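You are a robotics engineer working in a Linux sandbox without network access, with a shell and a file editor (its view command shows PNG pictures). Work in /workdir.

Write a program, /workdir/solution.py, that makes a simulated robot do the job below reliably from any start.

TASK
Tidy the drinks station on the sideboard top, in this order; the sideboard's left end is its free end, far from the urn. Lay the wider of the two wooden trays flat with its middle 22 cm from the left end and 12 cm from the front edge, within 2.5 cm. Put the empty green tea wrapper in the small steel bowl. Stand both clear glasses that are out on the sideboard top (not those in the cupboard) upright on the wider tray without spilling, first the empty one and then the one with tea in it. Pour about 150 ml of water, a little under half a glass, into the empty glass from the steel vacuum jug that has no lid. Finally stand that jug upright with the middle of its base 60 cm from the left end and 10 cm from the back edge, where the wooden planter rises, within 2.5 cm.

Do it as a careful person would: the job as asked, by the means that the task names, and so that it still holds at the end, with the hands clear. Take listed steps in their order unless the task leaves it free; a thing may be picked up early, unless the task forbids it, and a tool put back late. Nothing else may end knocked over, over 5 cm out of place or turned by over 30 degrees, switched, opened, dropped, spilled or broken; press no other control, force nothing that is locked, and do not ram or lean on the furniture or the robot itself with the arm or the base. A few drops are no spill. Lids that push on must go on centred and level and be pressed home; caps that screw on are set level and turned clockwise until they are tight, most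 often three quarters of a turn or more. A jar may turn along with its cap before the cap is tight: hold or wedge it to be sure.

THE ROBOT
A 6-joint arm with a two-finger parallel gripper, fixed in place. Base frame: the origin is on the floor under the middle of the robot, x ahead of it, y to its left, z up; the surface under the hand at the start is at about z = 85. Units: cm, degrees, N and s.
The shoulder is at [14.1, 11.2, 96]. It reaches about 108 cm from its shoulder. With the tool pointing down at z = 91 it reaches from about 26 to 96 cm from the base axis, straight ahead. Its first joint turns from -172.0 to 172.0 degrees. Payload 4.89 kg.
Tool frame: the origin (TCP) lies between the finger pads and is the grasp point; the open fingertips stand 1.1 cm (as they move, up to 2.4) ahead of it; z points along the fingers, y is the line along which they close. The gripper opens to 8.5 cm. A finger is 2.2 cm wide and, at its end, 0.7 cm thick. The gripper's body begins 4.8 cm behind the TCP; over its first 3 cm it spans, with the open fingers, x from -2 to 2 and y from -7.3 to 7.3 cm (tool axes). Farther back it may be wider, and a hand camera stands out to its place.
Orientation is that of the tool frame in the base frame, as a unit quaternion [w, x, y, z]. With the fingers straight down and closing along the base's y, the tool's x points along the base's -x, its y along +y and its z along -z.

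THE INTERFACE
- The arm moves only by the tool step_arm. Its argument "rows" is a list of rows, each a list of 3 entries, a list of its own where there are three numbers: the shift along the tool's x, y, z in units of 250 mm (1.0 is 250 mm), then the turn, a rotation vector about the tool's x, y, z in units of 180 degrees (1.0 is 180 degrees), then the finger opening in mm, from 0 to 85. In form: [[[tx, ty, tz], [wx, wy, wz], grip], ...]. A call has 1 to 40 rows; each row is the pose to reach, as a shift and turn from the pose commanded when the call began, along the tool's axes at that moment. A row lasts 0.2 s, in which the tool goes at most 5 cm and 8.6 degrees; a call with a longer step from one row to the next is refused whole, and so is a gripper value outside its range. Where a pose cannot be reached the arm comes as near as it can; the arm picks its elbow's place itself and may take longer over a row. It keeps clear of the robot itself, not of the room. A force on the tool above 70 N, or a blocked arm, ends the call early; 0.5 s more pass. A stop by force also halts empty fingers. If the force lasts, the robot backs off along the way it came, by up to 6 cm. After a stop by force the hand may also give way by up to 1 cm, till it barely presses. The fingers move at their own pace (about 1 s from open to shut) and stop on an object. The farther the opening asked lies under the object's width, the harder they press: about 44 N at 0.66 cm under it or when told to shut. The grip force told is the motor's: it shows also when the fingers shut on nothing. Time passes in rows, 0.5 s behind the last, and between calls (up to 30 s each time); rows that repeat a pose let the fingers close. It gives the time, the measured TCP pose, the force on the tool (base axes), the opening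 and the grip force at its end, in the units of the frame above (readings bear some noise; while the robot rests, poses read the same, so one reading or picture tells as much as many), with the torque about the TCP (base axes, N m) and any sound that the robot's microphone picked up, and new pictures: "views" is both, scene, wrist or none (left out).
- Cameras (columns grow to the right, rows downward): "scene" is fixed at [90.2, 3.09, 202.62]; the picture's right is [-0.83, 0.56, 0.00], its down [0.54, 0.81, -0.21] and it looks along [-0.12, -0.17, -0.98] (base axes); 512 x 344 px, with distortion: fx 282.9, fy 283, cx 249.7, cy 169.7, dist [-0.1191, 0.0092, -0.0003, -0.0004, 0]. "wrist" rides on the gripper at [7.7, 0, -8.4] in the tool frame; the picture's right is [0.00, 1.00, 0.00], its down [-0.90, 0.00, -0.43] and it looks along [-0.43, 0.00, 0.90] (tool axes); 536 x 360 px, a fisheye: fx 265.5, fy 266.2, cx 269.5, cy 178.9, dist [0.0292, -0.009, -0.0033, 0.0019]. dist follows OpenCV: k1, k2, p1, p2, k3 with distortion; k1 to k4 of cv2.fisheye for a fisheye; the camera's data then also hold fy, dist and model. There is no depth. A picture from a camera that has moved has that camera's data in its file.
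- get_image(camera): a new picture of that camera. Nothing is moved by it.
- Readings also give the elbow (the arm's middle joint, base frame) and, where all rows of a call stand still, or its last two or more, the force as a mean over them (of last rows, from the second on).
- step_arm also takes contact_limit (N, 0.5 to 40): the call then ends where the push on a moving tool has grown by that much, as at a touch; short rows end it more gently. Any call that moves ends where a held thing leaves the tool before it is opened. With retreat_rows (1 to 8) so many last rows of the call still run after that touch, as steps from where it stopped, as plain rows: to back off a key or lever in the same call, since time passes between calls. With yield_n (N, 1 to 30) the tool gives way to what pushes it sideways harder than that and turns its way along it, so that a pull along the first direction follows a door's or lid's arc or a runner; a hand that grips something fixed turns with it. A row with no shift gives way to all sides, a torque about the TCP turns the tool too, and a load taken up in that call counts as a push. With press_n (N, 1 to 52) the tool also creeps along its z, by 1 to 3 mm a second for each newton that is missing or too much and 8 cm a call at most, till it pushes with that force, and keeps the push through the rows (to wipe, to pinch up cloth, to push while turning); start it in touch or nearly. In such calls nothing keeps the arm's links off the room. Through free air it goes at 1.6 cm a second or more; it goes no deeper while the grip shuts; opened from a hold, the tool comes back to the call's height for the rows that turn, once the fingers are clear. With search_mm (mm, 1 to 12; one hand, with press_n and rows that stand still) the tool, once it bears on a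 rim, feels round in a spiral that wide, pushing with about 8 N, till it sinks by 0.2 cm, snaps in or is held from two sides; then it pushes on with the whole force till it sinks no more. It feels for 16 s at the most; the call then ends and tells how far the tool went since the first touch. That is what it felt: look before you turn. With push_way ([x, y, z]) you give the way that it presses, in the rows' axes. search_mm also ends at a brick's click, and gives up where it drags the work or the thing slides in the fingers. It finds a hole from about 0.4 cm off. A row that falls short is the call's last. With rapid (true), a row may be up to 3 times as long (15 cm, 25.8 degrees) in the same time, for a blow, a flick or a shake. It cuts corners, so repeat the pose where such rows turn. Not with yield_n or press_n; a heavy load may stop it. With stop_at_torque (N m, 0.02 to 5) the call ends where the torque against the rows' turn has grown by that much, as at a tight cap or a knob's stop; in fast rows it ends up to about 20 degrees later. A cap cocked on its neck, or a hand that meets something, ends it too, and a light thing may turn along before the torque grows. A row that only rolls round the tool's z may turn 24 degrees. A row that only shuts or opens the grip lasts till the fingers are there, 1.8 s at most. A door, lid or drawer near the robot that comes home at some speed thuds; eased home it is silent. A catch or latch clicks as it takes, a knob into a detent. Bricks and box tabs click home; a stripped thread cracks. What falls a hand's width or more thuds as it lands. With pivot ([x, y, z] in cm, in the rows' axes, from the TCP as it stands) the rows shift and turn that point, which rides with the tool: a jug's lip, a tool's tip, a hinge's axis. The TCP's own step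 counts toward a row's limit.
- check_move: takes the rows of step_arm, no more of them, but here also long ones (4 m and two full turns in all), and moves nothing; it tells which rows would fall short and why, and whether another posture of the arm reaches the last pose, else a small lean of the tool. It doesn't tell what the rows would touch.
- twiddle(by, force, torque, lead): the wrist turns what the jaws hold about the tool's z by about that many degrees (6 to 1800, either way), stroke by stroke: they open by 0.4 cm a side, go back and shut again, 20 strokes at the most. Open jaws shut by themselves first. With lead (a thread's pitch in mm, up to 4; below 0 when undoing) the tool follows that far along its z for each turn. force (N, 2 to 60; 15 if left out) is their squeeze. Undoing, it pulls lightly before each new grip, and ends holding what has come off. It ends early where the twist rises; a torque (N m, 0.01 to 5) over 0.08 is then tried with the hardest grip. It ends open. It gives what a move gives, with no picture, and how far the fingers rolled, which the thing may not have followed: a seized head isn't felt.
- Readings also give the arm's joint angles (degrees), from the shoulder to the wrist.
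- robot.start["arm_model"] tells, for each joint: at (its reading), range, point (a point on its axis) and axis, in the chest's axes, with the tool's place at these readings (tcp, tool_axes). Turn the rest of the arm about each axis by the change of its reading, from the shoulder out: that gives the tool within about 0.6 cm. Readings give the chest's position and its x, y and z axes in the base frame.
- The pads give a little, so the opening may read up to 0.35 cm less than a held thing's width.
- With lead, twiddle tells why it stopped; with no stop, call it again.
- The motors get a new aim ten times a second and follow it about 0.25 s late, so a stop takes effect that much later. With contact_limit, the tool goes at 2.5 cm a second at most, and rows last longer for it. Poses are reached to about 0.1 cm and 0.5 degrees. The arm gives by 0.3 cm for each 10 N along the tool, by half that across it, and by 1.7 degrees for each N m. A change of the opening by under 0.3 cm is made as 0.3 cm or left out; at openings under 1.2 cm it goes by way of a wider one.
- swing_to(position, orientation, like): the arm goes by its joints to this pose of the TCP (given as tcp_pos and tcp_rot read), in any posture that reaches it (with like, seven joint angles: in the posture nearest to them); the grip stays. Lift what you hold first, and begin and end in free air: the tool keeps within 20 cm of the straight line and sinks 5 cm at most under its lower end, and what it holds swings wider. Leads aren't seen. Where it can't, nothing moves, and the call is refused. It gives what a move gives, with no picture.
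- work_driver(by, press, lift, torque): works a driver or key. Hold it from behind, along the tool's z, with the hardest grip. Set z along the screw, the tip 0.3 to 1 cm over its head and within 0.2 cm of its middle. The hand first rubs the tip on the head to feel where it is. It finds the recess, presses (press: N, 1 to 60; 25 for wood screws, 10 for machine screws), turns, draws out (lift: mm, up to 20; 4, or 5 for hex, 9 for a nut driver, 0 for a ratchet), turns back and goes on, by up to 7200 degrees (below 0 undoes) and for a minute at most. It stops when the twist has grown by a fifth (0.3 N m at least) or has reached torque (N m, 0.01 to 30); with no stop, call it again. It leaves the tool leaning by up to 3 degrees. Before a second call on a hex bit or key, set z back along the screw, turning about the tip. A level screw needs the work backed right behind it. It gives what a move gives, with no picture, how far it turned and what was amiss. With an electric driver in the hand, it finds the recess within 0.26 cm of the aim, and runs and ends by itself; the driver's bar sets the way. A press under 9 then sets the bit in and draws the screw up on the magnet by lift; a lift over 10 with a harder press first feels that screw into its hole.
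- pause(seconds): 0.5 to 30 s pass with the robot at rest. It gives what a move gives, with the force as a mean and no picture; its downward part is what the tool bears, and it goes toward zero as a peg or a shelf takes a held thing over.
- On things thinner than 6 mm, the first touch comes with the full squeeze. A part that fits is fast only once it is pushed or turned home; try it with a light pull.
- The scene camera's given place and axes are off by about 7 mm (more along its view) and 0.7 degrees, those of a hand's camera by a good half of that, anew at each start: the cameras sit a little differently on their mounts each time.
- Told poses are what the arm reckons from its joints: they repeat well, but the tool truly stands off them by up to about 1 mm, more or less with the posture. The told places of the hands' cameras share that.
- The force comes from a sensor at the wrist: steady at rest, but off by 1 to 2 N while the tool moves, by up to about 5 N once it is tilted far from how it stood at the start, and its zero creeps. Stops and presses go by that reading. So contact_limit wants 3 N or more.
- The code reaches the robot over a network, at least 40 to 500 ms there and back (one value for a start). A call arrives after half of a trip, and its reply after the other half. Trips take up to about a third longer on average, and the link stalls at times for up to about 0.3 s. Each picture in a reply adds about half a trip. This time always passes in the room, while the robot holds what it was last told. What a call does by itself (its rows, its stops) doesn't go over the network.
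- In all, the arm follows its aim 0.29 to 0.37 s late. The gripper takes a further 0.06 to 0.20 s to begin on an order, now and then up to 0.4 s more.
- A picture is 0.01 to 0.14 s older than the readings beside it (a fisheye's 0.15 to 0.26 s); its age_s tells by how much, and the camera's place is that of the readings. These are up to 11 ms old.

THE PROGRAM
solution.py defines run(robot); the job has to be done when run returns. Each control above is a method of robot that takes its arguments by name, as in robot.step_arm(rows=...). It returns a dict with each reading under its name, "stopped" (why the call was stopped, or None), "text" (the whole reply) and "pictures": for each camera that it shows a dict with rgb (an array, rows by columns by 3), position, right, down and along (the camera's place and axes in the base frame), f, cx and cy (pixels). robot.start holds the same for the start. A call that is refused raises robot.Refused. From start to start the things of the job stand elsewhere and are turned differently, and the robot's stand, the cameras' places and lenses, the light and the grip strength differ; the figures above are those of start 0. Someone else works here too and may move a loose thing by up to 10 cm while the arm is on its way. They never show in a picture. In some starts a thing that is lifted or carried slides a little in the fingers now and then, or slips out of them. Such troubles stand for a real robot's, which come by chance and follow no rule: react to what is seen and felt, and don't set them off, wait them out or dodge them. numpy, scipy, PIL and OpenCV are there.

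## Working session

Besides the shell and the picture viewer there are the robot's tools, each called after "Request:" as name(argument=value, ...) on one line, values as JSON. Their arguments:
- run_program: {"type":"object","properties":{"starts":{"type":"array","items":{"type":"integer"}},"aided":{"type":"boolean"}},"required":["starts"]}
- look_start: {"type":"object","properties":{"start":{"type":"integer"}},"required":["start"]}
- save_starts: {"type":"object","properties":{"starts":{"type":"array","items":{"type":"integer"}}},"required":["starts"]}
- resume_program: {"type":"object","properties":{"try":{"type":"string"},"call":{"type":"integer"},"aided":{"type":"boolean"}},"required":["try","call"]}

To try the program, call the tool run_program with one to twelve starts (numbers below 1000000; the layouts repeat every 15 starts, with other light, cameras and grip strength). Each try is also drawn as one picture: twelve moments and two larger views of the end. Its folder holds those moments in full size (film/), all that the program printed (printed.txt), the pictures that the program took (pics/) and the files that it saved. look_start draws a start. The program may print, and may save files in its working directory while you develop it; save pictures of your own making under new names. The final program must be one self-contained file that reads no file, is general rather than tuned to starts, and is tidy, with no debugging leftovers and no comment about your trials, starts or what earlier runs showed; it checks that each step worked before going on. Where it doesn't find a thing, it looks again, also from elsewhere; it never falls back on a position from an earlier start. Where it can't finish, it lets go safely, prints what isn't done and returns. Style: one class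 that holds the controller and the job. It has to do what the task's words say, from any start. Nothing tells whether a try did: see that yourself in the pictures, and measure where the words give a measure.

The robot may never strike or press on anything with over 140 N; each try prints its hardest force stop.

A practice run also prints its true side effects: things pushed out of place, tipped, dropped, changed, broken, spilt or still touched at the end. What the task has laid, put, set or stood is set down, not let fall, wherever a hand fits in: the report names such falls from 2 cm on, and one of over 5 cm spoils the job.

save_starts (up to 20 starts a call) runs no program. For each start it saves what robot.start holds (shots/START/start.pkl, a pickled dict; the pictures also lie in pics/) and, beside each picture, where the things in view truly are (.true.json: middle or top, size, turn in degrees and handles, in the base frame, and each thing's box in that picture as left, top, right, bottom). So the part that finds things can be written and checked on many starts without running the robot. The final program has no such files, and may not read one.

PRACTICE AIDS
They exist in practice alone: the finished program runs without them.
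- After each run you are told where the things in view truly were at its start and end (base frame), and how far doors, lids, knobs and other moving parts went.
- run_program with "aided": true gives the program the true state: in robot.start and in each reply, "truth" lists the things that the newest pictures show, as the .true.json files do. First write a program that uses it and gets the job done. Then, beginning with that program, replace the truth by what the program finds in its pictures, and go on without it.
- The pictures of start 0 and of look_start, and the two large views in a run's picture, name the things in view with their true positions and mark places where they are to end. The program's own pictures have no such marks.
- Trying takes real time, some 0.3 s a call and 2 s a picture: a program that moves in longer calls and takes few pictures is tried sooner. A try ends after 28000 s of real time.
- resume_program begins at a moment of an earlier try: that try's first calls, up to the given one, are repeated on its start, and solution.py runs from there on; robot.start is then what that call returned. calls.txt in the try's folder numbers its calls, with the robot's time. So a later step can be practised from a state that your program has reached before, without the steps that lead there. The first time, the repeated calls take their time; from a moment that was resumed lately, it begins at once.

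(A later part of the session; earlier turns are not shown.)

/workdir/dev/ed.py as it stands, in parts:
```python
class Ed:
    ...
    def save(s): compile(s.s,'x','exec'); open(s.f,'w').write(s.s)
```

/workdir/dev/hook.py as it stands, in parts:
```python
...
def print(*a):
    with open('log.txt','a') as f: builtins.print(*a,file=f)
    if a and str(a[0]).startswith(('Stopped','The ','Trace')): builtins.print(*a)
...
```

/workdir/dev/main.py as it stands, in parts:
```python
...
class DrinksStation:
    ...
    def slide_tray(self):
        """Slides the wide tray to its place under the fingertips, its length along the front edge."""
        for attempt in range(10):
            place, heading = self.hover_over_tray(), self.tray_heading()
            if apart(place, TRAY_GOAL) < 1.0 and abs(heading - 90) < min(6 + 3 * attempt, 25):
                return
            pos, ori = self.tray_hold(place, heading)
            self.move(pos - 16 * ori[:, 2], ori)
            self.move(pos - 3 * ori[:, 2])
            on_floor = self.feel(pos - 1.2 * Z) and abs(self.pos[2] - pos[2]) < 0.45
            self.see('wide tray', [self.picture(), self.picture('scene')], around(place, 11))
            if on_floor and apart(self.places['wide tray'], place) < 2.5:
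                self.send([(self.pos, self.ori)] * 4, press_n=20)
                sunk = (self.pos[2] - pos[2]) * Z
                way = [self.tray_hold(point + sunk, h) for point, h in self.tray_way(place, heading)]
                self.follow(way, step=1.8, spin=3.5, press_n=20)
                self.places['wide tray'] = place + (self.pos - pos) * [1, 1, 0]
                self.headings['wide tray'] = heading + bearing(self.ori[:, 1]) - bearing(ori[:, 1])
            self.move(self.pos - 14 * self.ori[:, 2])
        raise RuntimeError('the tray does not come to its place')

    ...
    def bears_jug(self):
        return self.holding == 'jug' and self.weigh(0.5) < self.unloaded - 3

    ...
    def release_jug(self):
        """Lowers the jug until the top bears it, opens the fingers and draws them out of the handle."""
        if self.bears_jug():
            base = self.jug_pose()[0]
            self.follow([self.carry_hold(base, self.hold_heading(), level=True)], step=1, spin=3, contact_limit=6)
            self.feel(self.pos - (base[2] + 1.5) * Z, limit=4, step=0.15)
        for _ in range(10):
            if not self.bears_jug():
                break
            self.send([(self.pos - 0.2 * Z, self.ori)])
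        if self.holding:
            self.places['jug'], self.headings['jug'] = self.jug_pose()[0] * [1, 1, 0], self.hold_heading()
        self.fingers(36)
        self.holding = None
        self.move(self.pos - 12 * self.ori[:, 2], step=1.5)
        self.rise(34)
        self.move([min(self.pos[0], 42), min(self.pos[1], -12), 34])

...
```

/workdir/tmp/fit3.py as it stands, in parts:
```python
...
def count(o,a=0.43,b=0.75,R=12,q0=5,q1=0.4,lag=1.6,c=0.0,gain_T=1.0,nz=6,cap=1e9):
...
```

View /workdir/runs/032_start101/film.png

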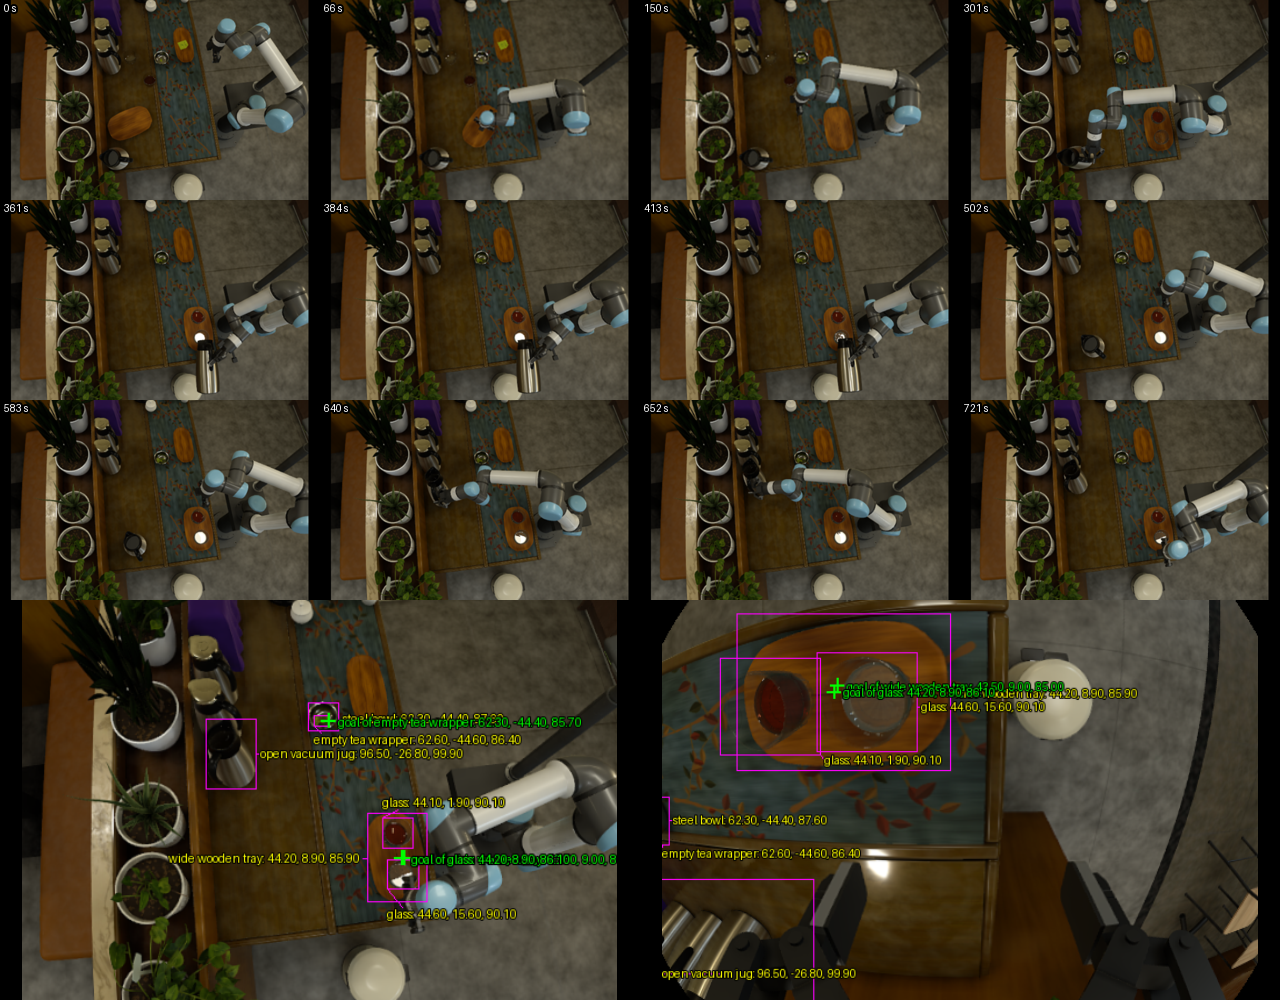

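```bash
cd /workdir; sed -n 295,362p runs/032_start101/calls.txt | paste - - - - ; ls runs/032_start101/pics | grep png | sed -n 100,125p | paste - - - - - -; sed -n 186,262p solution.py; cat dev/build.py; ls dev
```

```text
295 517.5 s step_arm	296 517.7 s get_image	297 518.0 s get_image	298 522.3 s step_arm
299 522.6 s get_image	300 522.9 s get_image	301 524.2 s step_arm	302 528.2 s step_arm
303 529.5 s pause	304 531.3 s step_arm	305 534.2 s step_arm	306 535.4 s pause
307 535.5 s get_image	308 535.9 s get_image	309 539.9 s step_arm	310 541.1 s pause
311 543.4 s step_arm	312 545.6 s step_arm	313 546.8 s pause	314 547.8 s step_arm
315 549.1 s pause	316 550.1 s step_arm	317 551.3 s pause	318 552.4 s step_arm
319 553.6 s pause	320 554.6 s step_arm	321 555.8 s pause	322 556.9 s step_arm
323 558.1 s pause	324 559.2 s step_arm	325 560.4 s pause	326 561.5 s step_arm
327 562.7 s pause	328 563.7 s step_arm	329 565.0 s pause	330 566.0 s step_arm
331 567.2 s pause	332 568.2 s step_arm	333 571.4 s step_arm	334 574.9 s step_arm
335 576.3 s step_arm	336 577.5 s step_arm	337 579.7 s step_arm	338 583.2 s step_arm
339 583.4 s get_image	340 586.2 s step_arm	341 586.4 s get_image	342 588.5 s step_arm
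343 588.8 s get_image	344 593.5 s step_arm	345 596.1 s step_arm	346 599.4 s step_arm
347 599.6 s get_image	348 599.9 s get_image	349 604.2 s step_arm	350 604.4 s get_image
351 604.8 s get_image	352 606.1 s step_arm	353 610.1 s step_arm	354 611.4 s pause
355 613.2 s step_arm	356 615.8 s step_arm	357 617.0 s pause	358 617.2 s get_image
359 617.6 s get_image	360 628.1 s step_arm	361 638.2 s step_arm	362 639.4 s pause
288_scene.png	305_wrist.png	307_wrist.png	309_wrist.png	314_wrist.png	318_wrist.png
321_scene.png	323_wrist.png	325_wrist.png	329_wrist.png	330_scene.png	332_wrist.png
333_scene.png	340_wrist.png	341_scene.png	373_scene.png	375_wrist.png	377_wrist.png
381_wrist.png	382_scene.png	384_wrist.png	385_scene.png	392_wrist.png	393_scene.png
397_wrist.png	398_scene.png				

    # ---------------------------------------------------------------- moving

    @property
    def pos(self):
        return self.axes.T @ (np.array(self.state['tcp_pos']) - self.origin)

    @property
    def ori(self):
        return self.axes.T @ Rotation.from_quat(np.roll(self.state['tcp_rot'], -1)).as_matrix()

    def send(self, poses, grips=None, **options):
        """Runs one row for each pose and tells why the call was stopped, if it was."""
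        pos, ori = self.pos, self.ori
        grips = [self.grip] * len(poses) if grips is None else grips
        rows = [[(ori.T @ (p - pos) / 25).tolist(),
                 (Rotation.from_matrix(ori.T @ r).as_rotvec() / np.pi).tolist(), float(grip)]
                for (p, r), grip in zip(poses, grips)]
        if 'press_n' in options:
            options['push_way'] = (-ori[2]).tolist()  # straight down
        self.state = self.robot.step_arm(rows=rows, views='none', **options)
        self.grip = grips[-1]
        return self.state['stopped']

    def follow(self, poses, step=4.5, spin=8.0, **options):
        """Goes through the poses with soft starts and stops; tells why it ended early, if it did."""
        poses = [(self.pos, self.ori)] + list(poses)
        points = np.array([p for p, _ in poses])
        turns = Rotation.from_matrix(np.array([r for _, r in poses]))
        rows = np.maximum(np.linalg.norm(np.diff(points, axis=0), axis=1) / step,
                          np.degrees((turns[:-1].inv() * turns[1:]).magnitude()) / spin)
        knots = np.r_[0, np.cumsum(rows + 1e-6)]
        ends = np.linspace(0, knots[-1], int(knots[-1] // 25) + 2)
        for begin, end in zip(ends, ends[1:]):
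            share = np.linspace(0, 1, int(1.5 * (end - begin)) + 2)[1:]
            at = np.minimum(begin + (end - begin) * share ** 2 * (3 - 2 * share), knots[-1])
            path = np.column_stack([np.interp(at, knots, column) for column in points.T])
            stopped = self.send(list(zip(path, Slerp(knots, turns)(at).as_matrix())), **options)
            if stopped:
                return stopped
            if 'press_n' not in options and np.linalg.norm(self.pos - path[-1]) > 2:
                return OUT_OF_REACH
        return None

    def move(self, pos, ori=None, roughly=False, **options):
        """A move through free air that has to arrive or, roughly, to come as near as the arm reaches.
        A wrapper that jerks in the fingers does not end it."""
        pose = np.array(pos, float), self.ori if ori is None else ori
        for _ in range(3):
            stopped = self.follow([pose], **options)
            if not stopped or roughly and stopped == OUT_OF_REACH:
                return
            if 'left the tool' not in stopped and self.holding != 'wrapper':
                break
        raise RuntimeError(f'the hand did not get through ({stopped})')

    def feel(self, pos, limit=4.0, step=0.4):
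        """Goes slowly toward a point and tells whether the hand met something on the way."""
        count = min(40, int(np.linalg.norm(pos - self.pos) / step) + 1)
        poses = [(p, self.ori) for p in np.linspace(self.pos, pos, count + 1)[1:]]
        return bool(self.send(poses, contact_limit=limit))

    def fingers(self, opening):
        """Opens or shuts the fingers and gives the width at which they came to rest."""
        for _ in range(2):
            if not self.send([(self.pos, self.ori)] * 3, [opening] * 3):
                break
        return self.state['grip_width']

    def rise(self, height):
        if self.pos[2] < height:
            self.move([*self.pos[:2], height], roughly=True)

    def lean_to(self, point):
        """A heading and a lean of the fingers with which the arm reaches a point on the top well."""
        way = point + self.axes.T @ self.origin
        return np.clip(bearing(way), -30, 10), np.clip(1.3 * (np.hypot(*way[:2]) - 82), 0, 30)
import os,sys
def source(dev=False):
    s=open('/workdir/dev/main.py').read()
    return s if dev else ''.join(l for l in s.splitlines(True) if '#DEV' not in l)
if __name__=='__main__':
    s=source(len(sys.argv)>1)
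    for h in sys.argv[1:]: s+=open(f'/workdir/dev/{h}.py').read()
    open('/workdir/solution.py','w').write(s); compile(s,'solution.py','exec')
base.py
build.py
cam.py
e1.py
e2.py
e3.py
e4.py
e5.py
e6.py
e7.py
e8.py
ed.py
exp.py
exp2.py
exp3.py
hook.py
kal.py
level.py
main.py
main_v1.py
main_v2.py
main_v3.py
main_v4.py
mont.py
mouth.py
mouth2.py
per.py
probe.py
rep.py
sum.py
survey.py
tour.py
```

```bash
cd /workdir; cmp solution.py runs/032_start101/solution.py && cp solution.py dev/final_032.py && echo saved; cat dev/hook.py; cat > solution.py <<'E'
def run(robot):
    print(robot.start['text'][:900])
    r = robot.pause(seconds=0.5)
    print(r['text'][:900])
    robot.get_image(camera='wrist')
    robot.get_image(camera='scene')
E
python - <<'E'
from PIL import Image
d='runs/032_start101/pics/'
n=['332_wrist','340_wrist','341_scene','373_scene','375_wrist','392_wrist']
im=Image.new('RGB',(536*3,720))
for i,k in enumerate(n): im.paste(Image.open(d+k+'.png'),(536*(i%3),360*(i//3)))
im.save('/workdir/dev/m101.png')
E
```

```text
saved


import pickle, traceback, time
np.set_printoptions(precision=2, suppress=True, linewidth=170)
class Dev(DrinksStation):
    shots=[]; step=''
    def tt(self): return '%6.1f'%self.state['time']
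    def picture(self,camera='wrist'):
        r=self.robot.get_image(camera=camera); p=dict(r['pictures'][camera],camera=camera,grip=self.grip)
        self.truth=r.get('truth') or []
        self.shots.append(dict(pic=dict(p),truth=self.truth,origin=self.origin,axes=self.axes,mounts=self.mounts,pos=self.pos,ori=self.ori,t=self.state['time'],holding=self.holding,held=self.jug_in_hand))
        p['log']=np.log(np.asarray(p['rgb'],np.float32)+10); p['n']=len(self.shots)-1
        return p
    def true(self,name):
        n={'wide tray':'wide wooden tray','bowl':'steel bowl','wrapper':'empty tea wrapper','jug':'open vacuum jug'}.get(name,'glass' if 'glass' in name else name)
        return [(self.axes.T@(np.array(t['centre'])-self.origin),t) for s in self.shots[-6:] for t in s['truth'] if t['name']==n]
    def see(self,name,pictures,box):
        ok=super().see(name,pictures,box); T=self.true(name); e=''
        if ok and T:
            c,t=min(T,key=lambda c:apart(c[0],self.places[name])); e='err %.2f'%apart(c,self.places[name])+(' TILT %s'%t['tilt'] if t.get('tilt') else '')
        print(self.tt(),'see',name,pictures[0]['n'],len(pictures),self.places[name][:2] if ok else 'MISSED',round(self.headings.get(name,0)),e)
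        return ok
    def send(self,poses,grips=None,**o):
        s=super().send(poses,grips,**o)
        if s: print(self.tt(),'   stop',self.pos,'w',self.state['grip_width'],'F',self.state['ft_force'],s[:55])
        return s
    def calibrate(self,*a):
        ok=super().calibrate(*a); print('calib',ok,self.mounts); return ok
    def find_sideboard(self):
        super().find_sideboard(); T=[t for t in self.robot.start.get('truth',[]) if t['name']=='sideboard top']
        print('origin',self.origin,'slant %.2f'%np.degrees(self.axes[1,0]),self.origin[:2]-np.array(T[0]['top'][:2])-[-37.4,98.5] if T else '')
    def fingers(self,o):
        w=super().fingers(o)
        if o==0: print(self.tt(),'shut',w,self.state['grip_force'])
        return w
    ms=[]
    def fit_jug(self,pics,*a):
        r=super().fit_jug(pics,*a); self.ms.append(r[2]); return r
    def report(self,tag,b,o,m):
        T=self.true('jug'); e=''
        if T:
            c,tr=T[-1]; e='errC %s true tilt %s low %.1f'%(b+o@[-2.23,0,14.9]-c,tr['tilt'],c[2]-8.73*np.sin(np.radians(tr['tilt']))-14.9*np.cos(np.radians(tr['tilt'])))
        print(self.tt(),tag,len(self.shots)-1,b,'hd %.0f tilt %.1f m %.2f w %.2f'%(np.degrees(np.arctan2(-o[0,1],o[1,1])),np.degrees(np.arccos(min(1,o[2,2]))),m,self.state['grip_width']),e)
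    def take_jug(self):
        super().take_jug(); print(self.tt(),'WEIGHT %.2f'%self.jug_weight,self.state['grip_width'])
    def find_back_edge(self):
        d=super().find_back_edge(); print('depth %.2f'%d); return d
    def note(self,tilt,total,now):
        b,o=self.jug_pose(); print(self.tt(),'POUR hand %.1f jug %.1f total %.1f rate %.1f'%(tilt,np.degrees(np.arccos(min(1,o[2,2]))),total,now),'lip',b+o@JUG_LIP-self.places['empty glass']*[1,1,0])
    def weigh(self,s):
        r=super().weigh(s); st=self.state
        with open('weigh.txt','a') as f: builtins.print(st['time']-s/2,s,r,self.hand_tilt(),*st['ft_torque'],*st['ft_force'],*self.ori[:,2],st['grip_width'],file=f)
        if 'ound' in st['text'] or 'hear' in st['text']: print('TEXT',st['text'])
        return r
    def hand_tilt(self):
        tipped = turn(Z, -POUR_HEADING) @ self.ori @ self.jug_hold(np.zeros(3), np.eye(3))[1].T
        return np.degrees(np.arctan2(tipped[0, 2], tipped[2, 2]))
    def see_water(self):
        w=super().see_water(); print(self.tt(),'HEFT %.0f'%w); return w
    def track_jug(self):
        self.quiet=True; r=super().track_jug(); self.quiet=False
        if r: self.report('TRACK',*self.jug_pose(),max(self.ms[-3:]))
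        else: print(self.tt(),'TRACK LOST')
        return r
    def see_jug(self,p,place,h,play):
        self.quiet=True; r=super().see_jug(p,place,h,play); self.quiet=False
        if r: self.report('SEEJUG',self.places['jug'],turn(Z,self.headings['jug']),max(self.ms[-len(h):]))
        else: print(self.tt(),'SEEJUG MISSED',max(self.ms[-len(h):]))
        return r
    def note_lime(self,a): print(self.tt(),'LIME',np.array(a),len(self.shots)-1)
    def note_change(self,c,r): print(self.tt(),'CHANGE',np.round(1000*c[-1:]),r)
    def note_edge(self,e): print(self.tt(),'EDGE %.3f'%e.max(),len(self.shots)-1)
    def still_there(self,name,p,doubted):
        r=super().still_there(name,p,doubted)
        if not r: print(self.tt(),'NOT THERE',name,p['n'])
        return r
import builtins
def print(*a):
    with open('log.txt','a') as f: builtins.print(*a,file=f)
    if a and str(a[0]).startswith(('Stopped','The ','Trace')): builtins.print(*a)
def run(robot):
    d=Dev(robot)
    try: d.run()
    except Exception: print(traceback.format_exc())
    print('end',d.tt())
    pickle.dump(d.shots,open('shots.pkl','wb'))
```

View /workdir/dev/m101.png

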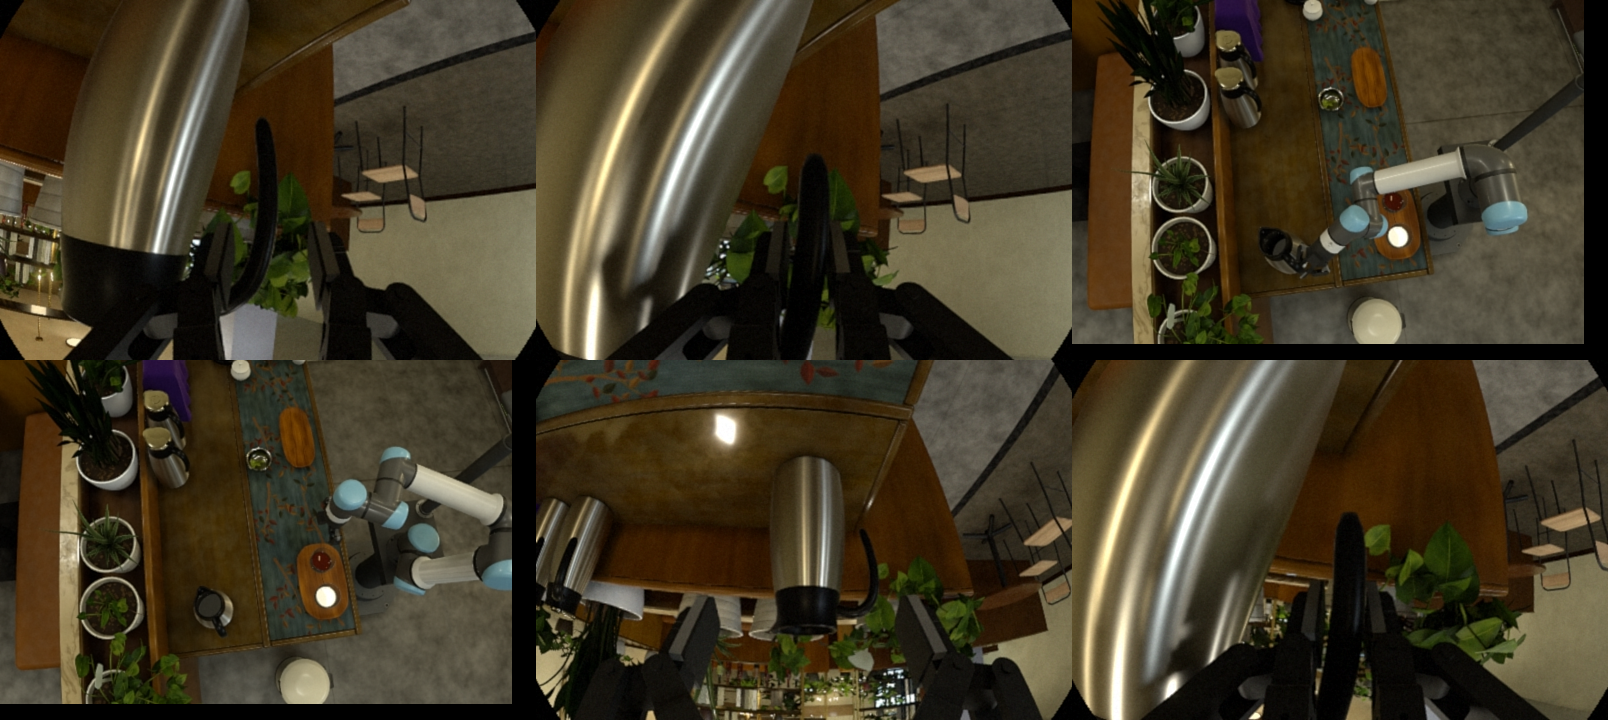

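Request:
resume_program(try="032_start101", call=309)

```text
start 101: the program ran to its end; ended at 542 s after 3 calls; force stops 0; side effects: jug open is still touched; picture: runs/033_start101/film.png
truly, at the start (base frame, cm): wide wooden tray middle [89.7, -0.4, 85.9], turned -163.0 degrees; sideboard top top [68.9, -67.5, 85.0], turned -90.0 degrees; empty tea wrapper middle [43.7, -55.3, 86.1], its own corners [[40.6, -54.0, 86.1], [41.4, -59.1, 86.0], [48.3, -57.4, 86.0], [46.6, -50.9, 86.2]], 100% lying open; steel bowl middle [62.3, -44.4, 87.6], turned 123.0 degrees; glass middle [84.8, -47.4, 89.3], turned -90.0 degrees; glass middle [72.8, -28.1, 89.3], turned -123.0 degrees; open vacuum jug middle [97.0, 22.7, 99.9], turned 167.0 degrees; jug row's left end top [98.0, -29.5, 85.0], turned -90.0 degrees; narrow wooden tray middle [44.0, -55.0, 85.9], turned -90.0 degrees
truly, at the end (base frame, cm): wide wooden tray middle [44.2, 8.9, 85.9], turned -90.0 degrees; sideboard top top [68.9, -67.5, 85.0], turned -90.0 degrees; empty tea wrapper middle [62.6, -44.6, 86.4], its own corners [[61.5, -44.6, 87.3], [60.0, -45.9, 85.4], [64.3, -46.8, 85.6], [64.5, -42.2, 85.8]], 36% lying open; steel bowl middle [62.3, -44.4, 87.6], turned 123.0 degrees; glass middle [44.6, 15.6, 90.1], turned -59.0 degrees; glass middle [44.1, 1.9, 90.1], turned -99.0 degrees; open vacuum jug middle [87.5, 16.0, 101.7], turned 115.0 degrees; jug row's left end top [98.0, -29.5, 85.0], turned -90.0 degrees; young pot plant middle [119.3, 12.2, 107.7], turned -90.0 degrees; white plant label middle [121.6, 33.2, 110.5], turned -90.0 degrees; trailing pot plant middle [111.3, 47.6, 109.3], turned -90.0 degrees
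truly, parts that move: far left sideboard drawer slides from 0 (shut) to 320 (open) mm: 0 at the start, 0 to 0 on the way, 0 at the end; middle left sideboard drawer slides from 0 (shut) to 320 (open) mm: 0 at the start, 0 to 0 on the way, 0 at the end; tea jug lid turns from 0 (shut) to 78 (open) degrees: -0 at the start, -0 to -0 on the way, -0 at the end; water jug lid turns from 0 (shut) to 78 (open) degrees: -0 at the start, -0 to -0 on the way, -0 at the end; middle right sideboard drawer slides from 0 (shut) to 320 (open) mm: 0 at the start, 0 to 0 on the way, 0 at the end
time: 539.9
tcp_pos: [84.49, 22.1, 107.73]
tcp_rot: [0.424, -0.264, 0.865, 0.057]
ft_force: [0.0, 1.9, -4.3]
ft_torque: [-0.01, 0.2, -0.13]
grip_width: 2.45
grip_force: 5.6
joint angles: [0.9, 28.2, 0.0, 88.8, 165.2, 71.9, -24.9]
elbow: [26.1, 1.01, 133.52]
joints allow a turn about the tool's z of: [200.0, -150.0]
chest position: [0.02, 0.02, 96.01]
chest axes: [[1.0, 0.0, -0.0001], [0.0, 1.0, 0.0], [0.0001, 0.0, 1.0]]
stopped in row 12: the force on the tool changed by as much as was asked; the commanded pose now lies on the row's line, as far along as the tool got
time: 541.1
tcp_pos: [84.57, 22.12, 107.55]
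tcp_rot: [0.419, -0.258, 0.868, 0.06]
ft_force: [0.4, 1.3, -8.3]
mean force: [0.46, 1.6, -7.5]
ft_torque: [0.45, 0.44, -0.1]
grip_width: 2.28
grip_force: 23.7
joint angles: [0.9, 28.3, 0.0, 88.6, 164.5, 71.9, -24.3]
elbow: [26.09, 0.99, 133.4]
chest position: [0.03, 0.02, 96.01]
chest axes: [[1.0, 0.0, -0.0003], [0.0, 1.0, 0.0], [0.0003, 0.0, 1.0]]
```

Request:
resume_program(try="032_start101", call=312)

```text
start 101: the program ran to its end; ended at 548 s after 3 calls; force stops 0; side effects: jug open is still touched; picture: runs/034_start101/film.png
truly, at the start (base frame, cm): wide wooden tray middle [89.7, -0.4, 85.9], turned -163.0 degrees; sideboard top top [68.9, -67.5, 85.0], turned -90.0 degrees; empty tea wrapper middle [43.7, -55.3, 86.1], its own corners [[40.6, -54.0, 86.1], [41.4, -59.1, 86.0], [48.3, -57.4, 86.0], [46.6, -50.9, 86.2]], 100% lying open; steel bowl middle [62.3, -44.4, 87.6], turned 123.0 degrees; glass middle [84.8, -47.4, 89.3], turned -90.0 degrees; glass middle [72.8, -28.1, 89.3], turned -123.0 degrees; open vacuum jug middle [97.0, 22.7, 99.9], turned 167.0 degrees; jug row's left end top [98.0, -29.5, 85.0], turned -90.0 degrees; narrow wooden tray middle [44.0, -55.0, 85.9], turned -90.0 degrees
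truly, at the end (base frame, cm): wide wooden tray middle [44.2, 8.9, 85.9], turned -90.0 degrees; sideboard top top [68.9, -67.5, 85.0], turned -90.0 degrees; empty tea wrapper middle [62.6, -44.6, 86.4], its own corners [[61.5, -44.6, 87.3], [60.0, -45.9, 85.4], [64.3, -46.8, 85.6], [64.5, -42.2, 85.8]], 36% lying open; steel bowl middle [62.3, -44.4, 87.6], turned 123.0 degrees; glass middle [44.6, 15.6, 90.1], turned -59.0 degrees; glass middle [44.1, 1.9, 90.1], turned -99.0 degrees; open vacuum jug middle [86.0, 17.6, 100.8], turned 107.0 degrees; jug row's left end top [98.0, -29.5, 85.0], turned -90.0 degrees; young pot plant middle [119.3, 12.2, 107.7], turned -90.0 degrees; white plant label middle [121.6, 33.2, 110.5], turned -90.0 degrees; trailing pot plant middle [111.3, 47.6, 109.3], turned -90.0 degrees
time: 545.6
tcp_pos: [83.55, 24.87, 105.45]
tcp_rot: [0.444, -0.248, 0.861, -0.023]
ft_force: [0.0, 1.3, -7.7]
ft_torque: [0.53, 0.38, -0.16]
grip_width: 2.24
grip_force: 23.5
joint angles: [6.8, 30.1, 0.0, 91.5, 174.1, 85.0, -22.8]
elbow: [27.1, 3.21, 132.82]
joints allow a turn about the tool's z of: [190.0, -150.0]
chest position: [0.03, 0.02, 96.01]
chest axes: [[1.0, 0.0, -0.0003], [0.0, 1.0, 0.0], [0.0003, 0.0, 1.0]]
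stopped in row 7: the force on the tool changed by as much as was asked; the commanded pose now lies on the row's line, as far along as the tool got
time: 546.8
tcp_pos: [83.55, 24.8, 105.54]
tcp_rot: [0.443, -0.247, 0.862, -0.022]
ft_force: [0.4, 1.2, -8.0]
mean force: [0.22, 1.3, -7.93]
ft_torque: [0.64, 0.46, -0.12]
grip_width: 2.24
grip_force: 23.7
joint angles: [6.7, 30.0, 0.0, 91.5, 174.1, 84.8, -22.8]
elbow: [26.99, 3.19, 132.8]
chest position: [0.03, 0.02, 96.01]
chest axes: [[1.0, 0.0, -0.0003], [0.0, 1.0, -0.0001], [0.0003, 0.0001, 1.0]]
```

Request:
resume_program(try="032_start101", call=332)

```text
start 101: the program ran to its end; ended at 570 s after 3 calls; force stops 0; side effects: jug open is still touched; picture: runs/035_start101/film.png
truly, at the start (base frame, cm): wide wooden tray middle [89.7, -0.4, 85.9], turned -163.0 degrees; sideboard top top [68.9, -67.5, 85.0], turned -90.0 degrees; empty tea wrapper middle [43.7, -55.3, 86.1], its own corners [[40.6, -54.0, 86.1], [41.4, -59.1, 86.0], [48.3, -57.4, 86.0], [46.6, -50.9, 86.2]], 100% lying open; steel bowl middle [62.3, -44.4, 87.6], turned 123.0 degrees; glass middle [84.8, -47.4, 89.3], turned -90.0 degrees; glass middle [72.8, -28.1, 89.3], turned -123.0 degrees; open vacuum jug middle [97.0, 22.7, 99.9], turned 167.0 degrees; jug row's left end top [98.0, -29.5, 85.0], turned -90.0 degrees; narrow wooden tray middle [44.0, -55.0, 85.9], turned -90.0 degrees
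truly, at the end (base frame, cm): wide wooden tray middle [44.2, 8.9, 85.9], turned -90.0 degrees; sideboard top top [68.9, -67.5, 85.0], turned -90.0 degrees; empty tea wrapper middle [62.6, -44.6, 86.4], its own corners [[61.5, -44.6, 87.3], [60.0, -45.9, 85.4], [64.3, -46.8, 85.6], [64.5, -42.2, 85.8]], 36% lying open; steel bowl middle [62.3, -44.4, 87.6], turned 123.0 degrees; glass middle [44.6, 15.6, 90.1], turned -59.0 degrees; open vacuum jug middle [86.4, 17.3, 100.0], turned 109.0 degrees; jug row's left end top [98.0, -29.5, 85.0], turned -90.0 degrees; young pot plant middle [119.3, 12.2, 107.7], turned -90.0 degrees; white plant label middle [121.6, 33.2, 110.5], turned -90.0 degrees; trailing pot plant middle [111.3, 47.6, 109.3], turned -90.0 degrees
time: 568.2
tcp_pos: [83.44, 24.83, 103.78]
tcp_rot: [0.447, -0.248, 0.859, -0.027]
ft_force: [-1.9, 1.8, 1.0]
ft_torque: [0.35, 0.18, -0.16]
grip_width: 1.92
grip_force: 23.5
joint angles: [6.9, 31.4, 0.0, 92.7, 177.1, 85.4, -23.0]
elbow: [27.9, 3.41, 132.32]
joints allow a turn about the tool's z of: [190.0, -150.0]
chest position: [0.01, 0.02, 96.01]
chest axes: [[1.0, 0.0, 0.0], [0.0, 1.0, 0.0], [0.0, 0.0, 1.0]]
time: 569.4
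tcp_pos: [83.42, 24.84, 103.76]
tcp_rot: [0.447, -0.248, 0.859, -0.027]
ft_force: [-2.3, 2.1, 2.0]
mean force: [-2.15, 2.33, 1.79]
ft_torque: [0.35, 0.21, -0.17]
grip_width: 1.92
grip_force: 23.8
joint angles: [6.9, 31.4, 0.0, 92.7, 177.1, 85.4, -23.0]
elbow: [27.9, 3.41, 132.32]
chest position: [-0.0, 0.02, 96.01]
chest axes: [[1.0, 0.0, 0.0001], [0.0, 1.0, 0.0], [-0.0001, 0.0, 1.0]]
```

Request:
resume_program(try="032_start101", call=303)

```text
start 101: the program ran to its end; ended at 531 s after 3 calls; force stops 0; side effects: none; picture: runs/036_start101/film.png
truly, at the start (base frame, cm): wide wooden tray middle [89.7, -0.4, 85.9], turned -163.0 degrees; sideboard top top [68.9, -67.5, 85.0], turned -90.0 degrees; empty tea wrapper middle [43.7, -55.3, 86.1], its own corners [[40.6, -54.0, 86.1], [41.4, -59.1, 86.0], [48.3, -57.4, 86.0], [46.6, -50.9, 86.2]], 100% lying open; steel bowl middle [62.3, -44.4, 87.6], turned 123.0 degrees; glass middle [84.8, -47.4, 89.3], turned -90.0 degrees; glass middle [72.8, -28.1, 89.3], turned -123.0 degrees; open vacuum jug middle [97.0, 22.7, 99.9], turned 167.0 degrees; jug row's left end top [98.0, -29.5, 85.0], turned -90.0 degrees; narrow wooden tray middle [44.0, -55.0, 85.9], turned -90.0 degrees
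truly, at the end (base frame, cm): wide wooden tray middle [44.2, 8.9, 85.9], turned -90.0 degrees; sideboard top top [68.9, -67.5, 85.0], turned -90.0 degrees; empty tea wrapper middle [62.6, -44.6, 86.4], its own corners [[61.5, -44.6, 87.3], [60.0, -45.9, 85.4], [64.3, -46.8, 85.6], [64.5, -42.2, 85.8]], 36% lying open; steel bowl middle [62.3, -44.4, 87.6], turned 123.0 degrees; glass middle [44.6, 15.6, 90.1], turned -59.0 degrees; glass middle [44.1, 1.9, 90.1], turned -99.0 degrees; open vacuum jug middle [86.9, 17.5, 99.9], turned 130.0 degrees; jug row's left end top [98.0, -29.5, 85.0], turned -90.0 degrees; young pot plant middle [119.3, 12.2, 107.7], turned -90.0 degrees; white plant label middle [121.6, 33.2, 110.5], turned -90.0 degrees; trailing pot plant middle [111.3, 47.6, 109.3], turned -90.0 degrees
truly, parts that move: far left sideboard drawer slides from 0 (shut) to 320 (open) mm: 0 at the start, 0 to 0 on the way, 0 at the end; middle left sideboard drawer slides from 0 (shut) to 320 (open) mm: 0 at the start, 0 to 0 on the way, 0 at the end; tea jug lid turns from 0 (shut) to 78 (open) degrees: -0 at the start, -0 to -0 on the way, -0 at the end; water jug lid turns from 0 (shut) to 78 (open) degrees: -0 at the start, -0 to -0 on the way, -0 at the end; middle right sideboard drawer slides from 0 (shut) to 320 (open) mm: 0 at the start, 0 to 0 on the way, 0 at the end
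time: 529.5
tcp_pos: [81.28, 23.72, 103.35]
tcp_rot: [0.412, -0.329, 0.845, 0.096]
ft_force: [0.5, 1.1, 1.5]
mean force: [0.41, 1.3, 1.55]
ft_torque: [-0.23, 0.13, -0.07]
grip_width: 3.67
grip_force: 0.1
joint angles: [-0.1, 28.2, 0.0, 95.2, 167.8, 64.3, -32.0]
elbow: [26.11, 0.69, 133.51]
chest position: [0.01, 0.02, 96.01]
chest axes: [[1.0, 0.0, 0.0], [0.0, 1.0, 0.0], [0.0, 0.0, 1.0]]
time: 530.7
tcp_pos: [81.28, 23.72, 103.34]
tcp_rot: [0.412, -0.329, 0.845, 0.096]
ft_force: [0.3, 1.4, 1.4]
mean force: [0.38, 1.33, 1.55]
ft_torque: [-0.24, 0.11, -0.11]
grip_width: 3.67
grip_force: 0.1
joint angles: [-0.1, 28.2, 0.0, 95.2, 167.8, 64.3, -32.0]
elbow: [26.11, 0.69, 133.51]
chest position: [0.01, 0.02, 96.01]
chest axes: [[1.0, 0.0, 0.0], [0.0, 1.0, 0.0], [0.0, 0.0, 1.0]]
```

```bash
cd /workdir; cp dev/main.py dev/main_v5.py; python - <<'E'
p='dev/main.py'; s=open(p).read()
old="""        for _ in range(10):
            if not self.bears_jug():
"""
assert s.count(old)==1
open(p,'w').write(s.replace(old,old.replace('range(10)','range(35)')))
E
python dev/build.py; diff solution.py dev/final_032.py; sed -n 148,186p solution.py
```

```text
1013c1013
<         for _ in range(35):
---
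>         for _ in range(10):
class DrinksStation:
    def __init__(self, robot):
        self.robot = robot
        self.state = robot.start
        self.grip = 85.0
        self.origin, self.axes = TOP_HEIGHT * Z, np.eye(3)  # the sideboard's frame in the base frame
        self.mounts = {'wrist': np.zeros(6), 'scene': np.zeros(6)}  # corrections of the cameras' poses
        self.places = {}  # where each thing was last seen
        self.headings = {}
        self.holding = None
        self.jug_in_hand = None  # the jug's base and axes in the tool's frame
        self.jug_weight = 0.0
        self.unloaded = 0.0  # the upward force that is read with nothing in the hand
        self.random = np.random.default_rng(0)

    def run(self):
        steps = [
            ('finding the sideboard', self.find_sideboard),
            ('laying the wide tray', self.lay_tray),
            ('putting the wrapper in the bowl', self.put_wrapper_away),
            ('standing the empty glass on the tray', lambda: self.stand_glass('empty glass')),
            ('standing the tea glass on the tray', lambda: self.stand_glass('tea glass')),
            ('pouring the water', self.pour_water),
            ('standing the jug in its place', self.stand_jug),
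            ('the last check', self.check_station),
        ]
        for done, (_, step) in enumerate(steps):
            try:
                step()
            except Exception as trouble:  # whatever it is, the hand still has to let go safely
                print(f'Stopped: {trouble}. Not done:', '; '.join(name for name, _ in steps[done:]))
                break
        else:
            print('The drinks station is tidy.')
        try:
            self.let_go()
        except (RuntimeError, self.robot.Refused) as trouble:
            print(f'The hand may not be clear: {trouble}.')
```

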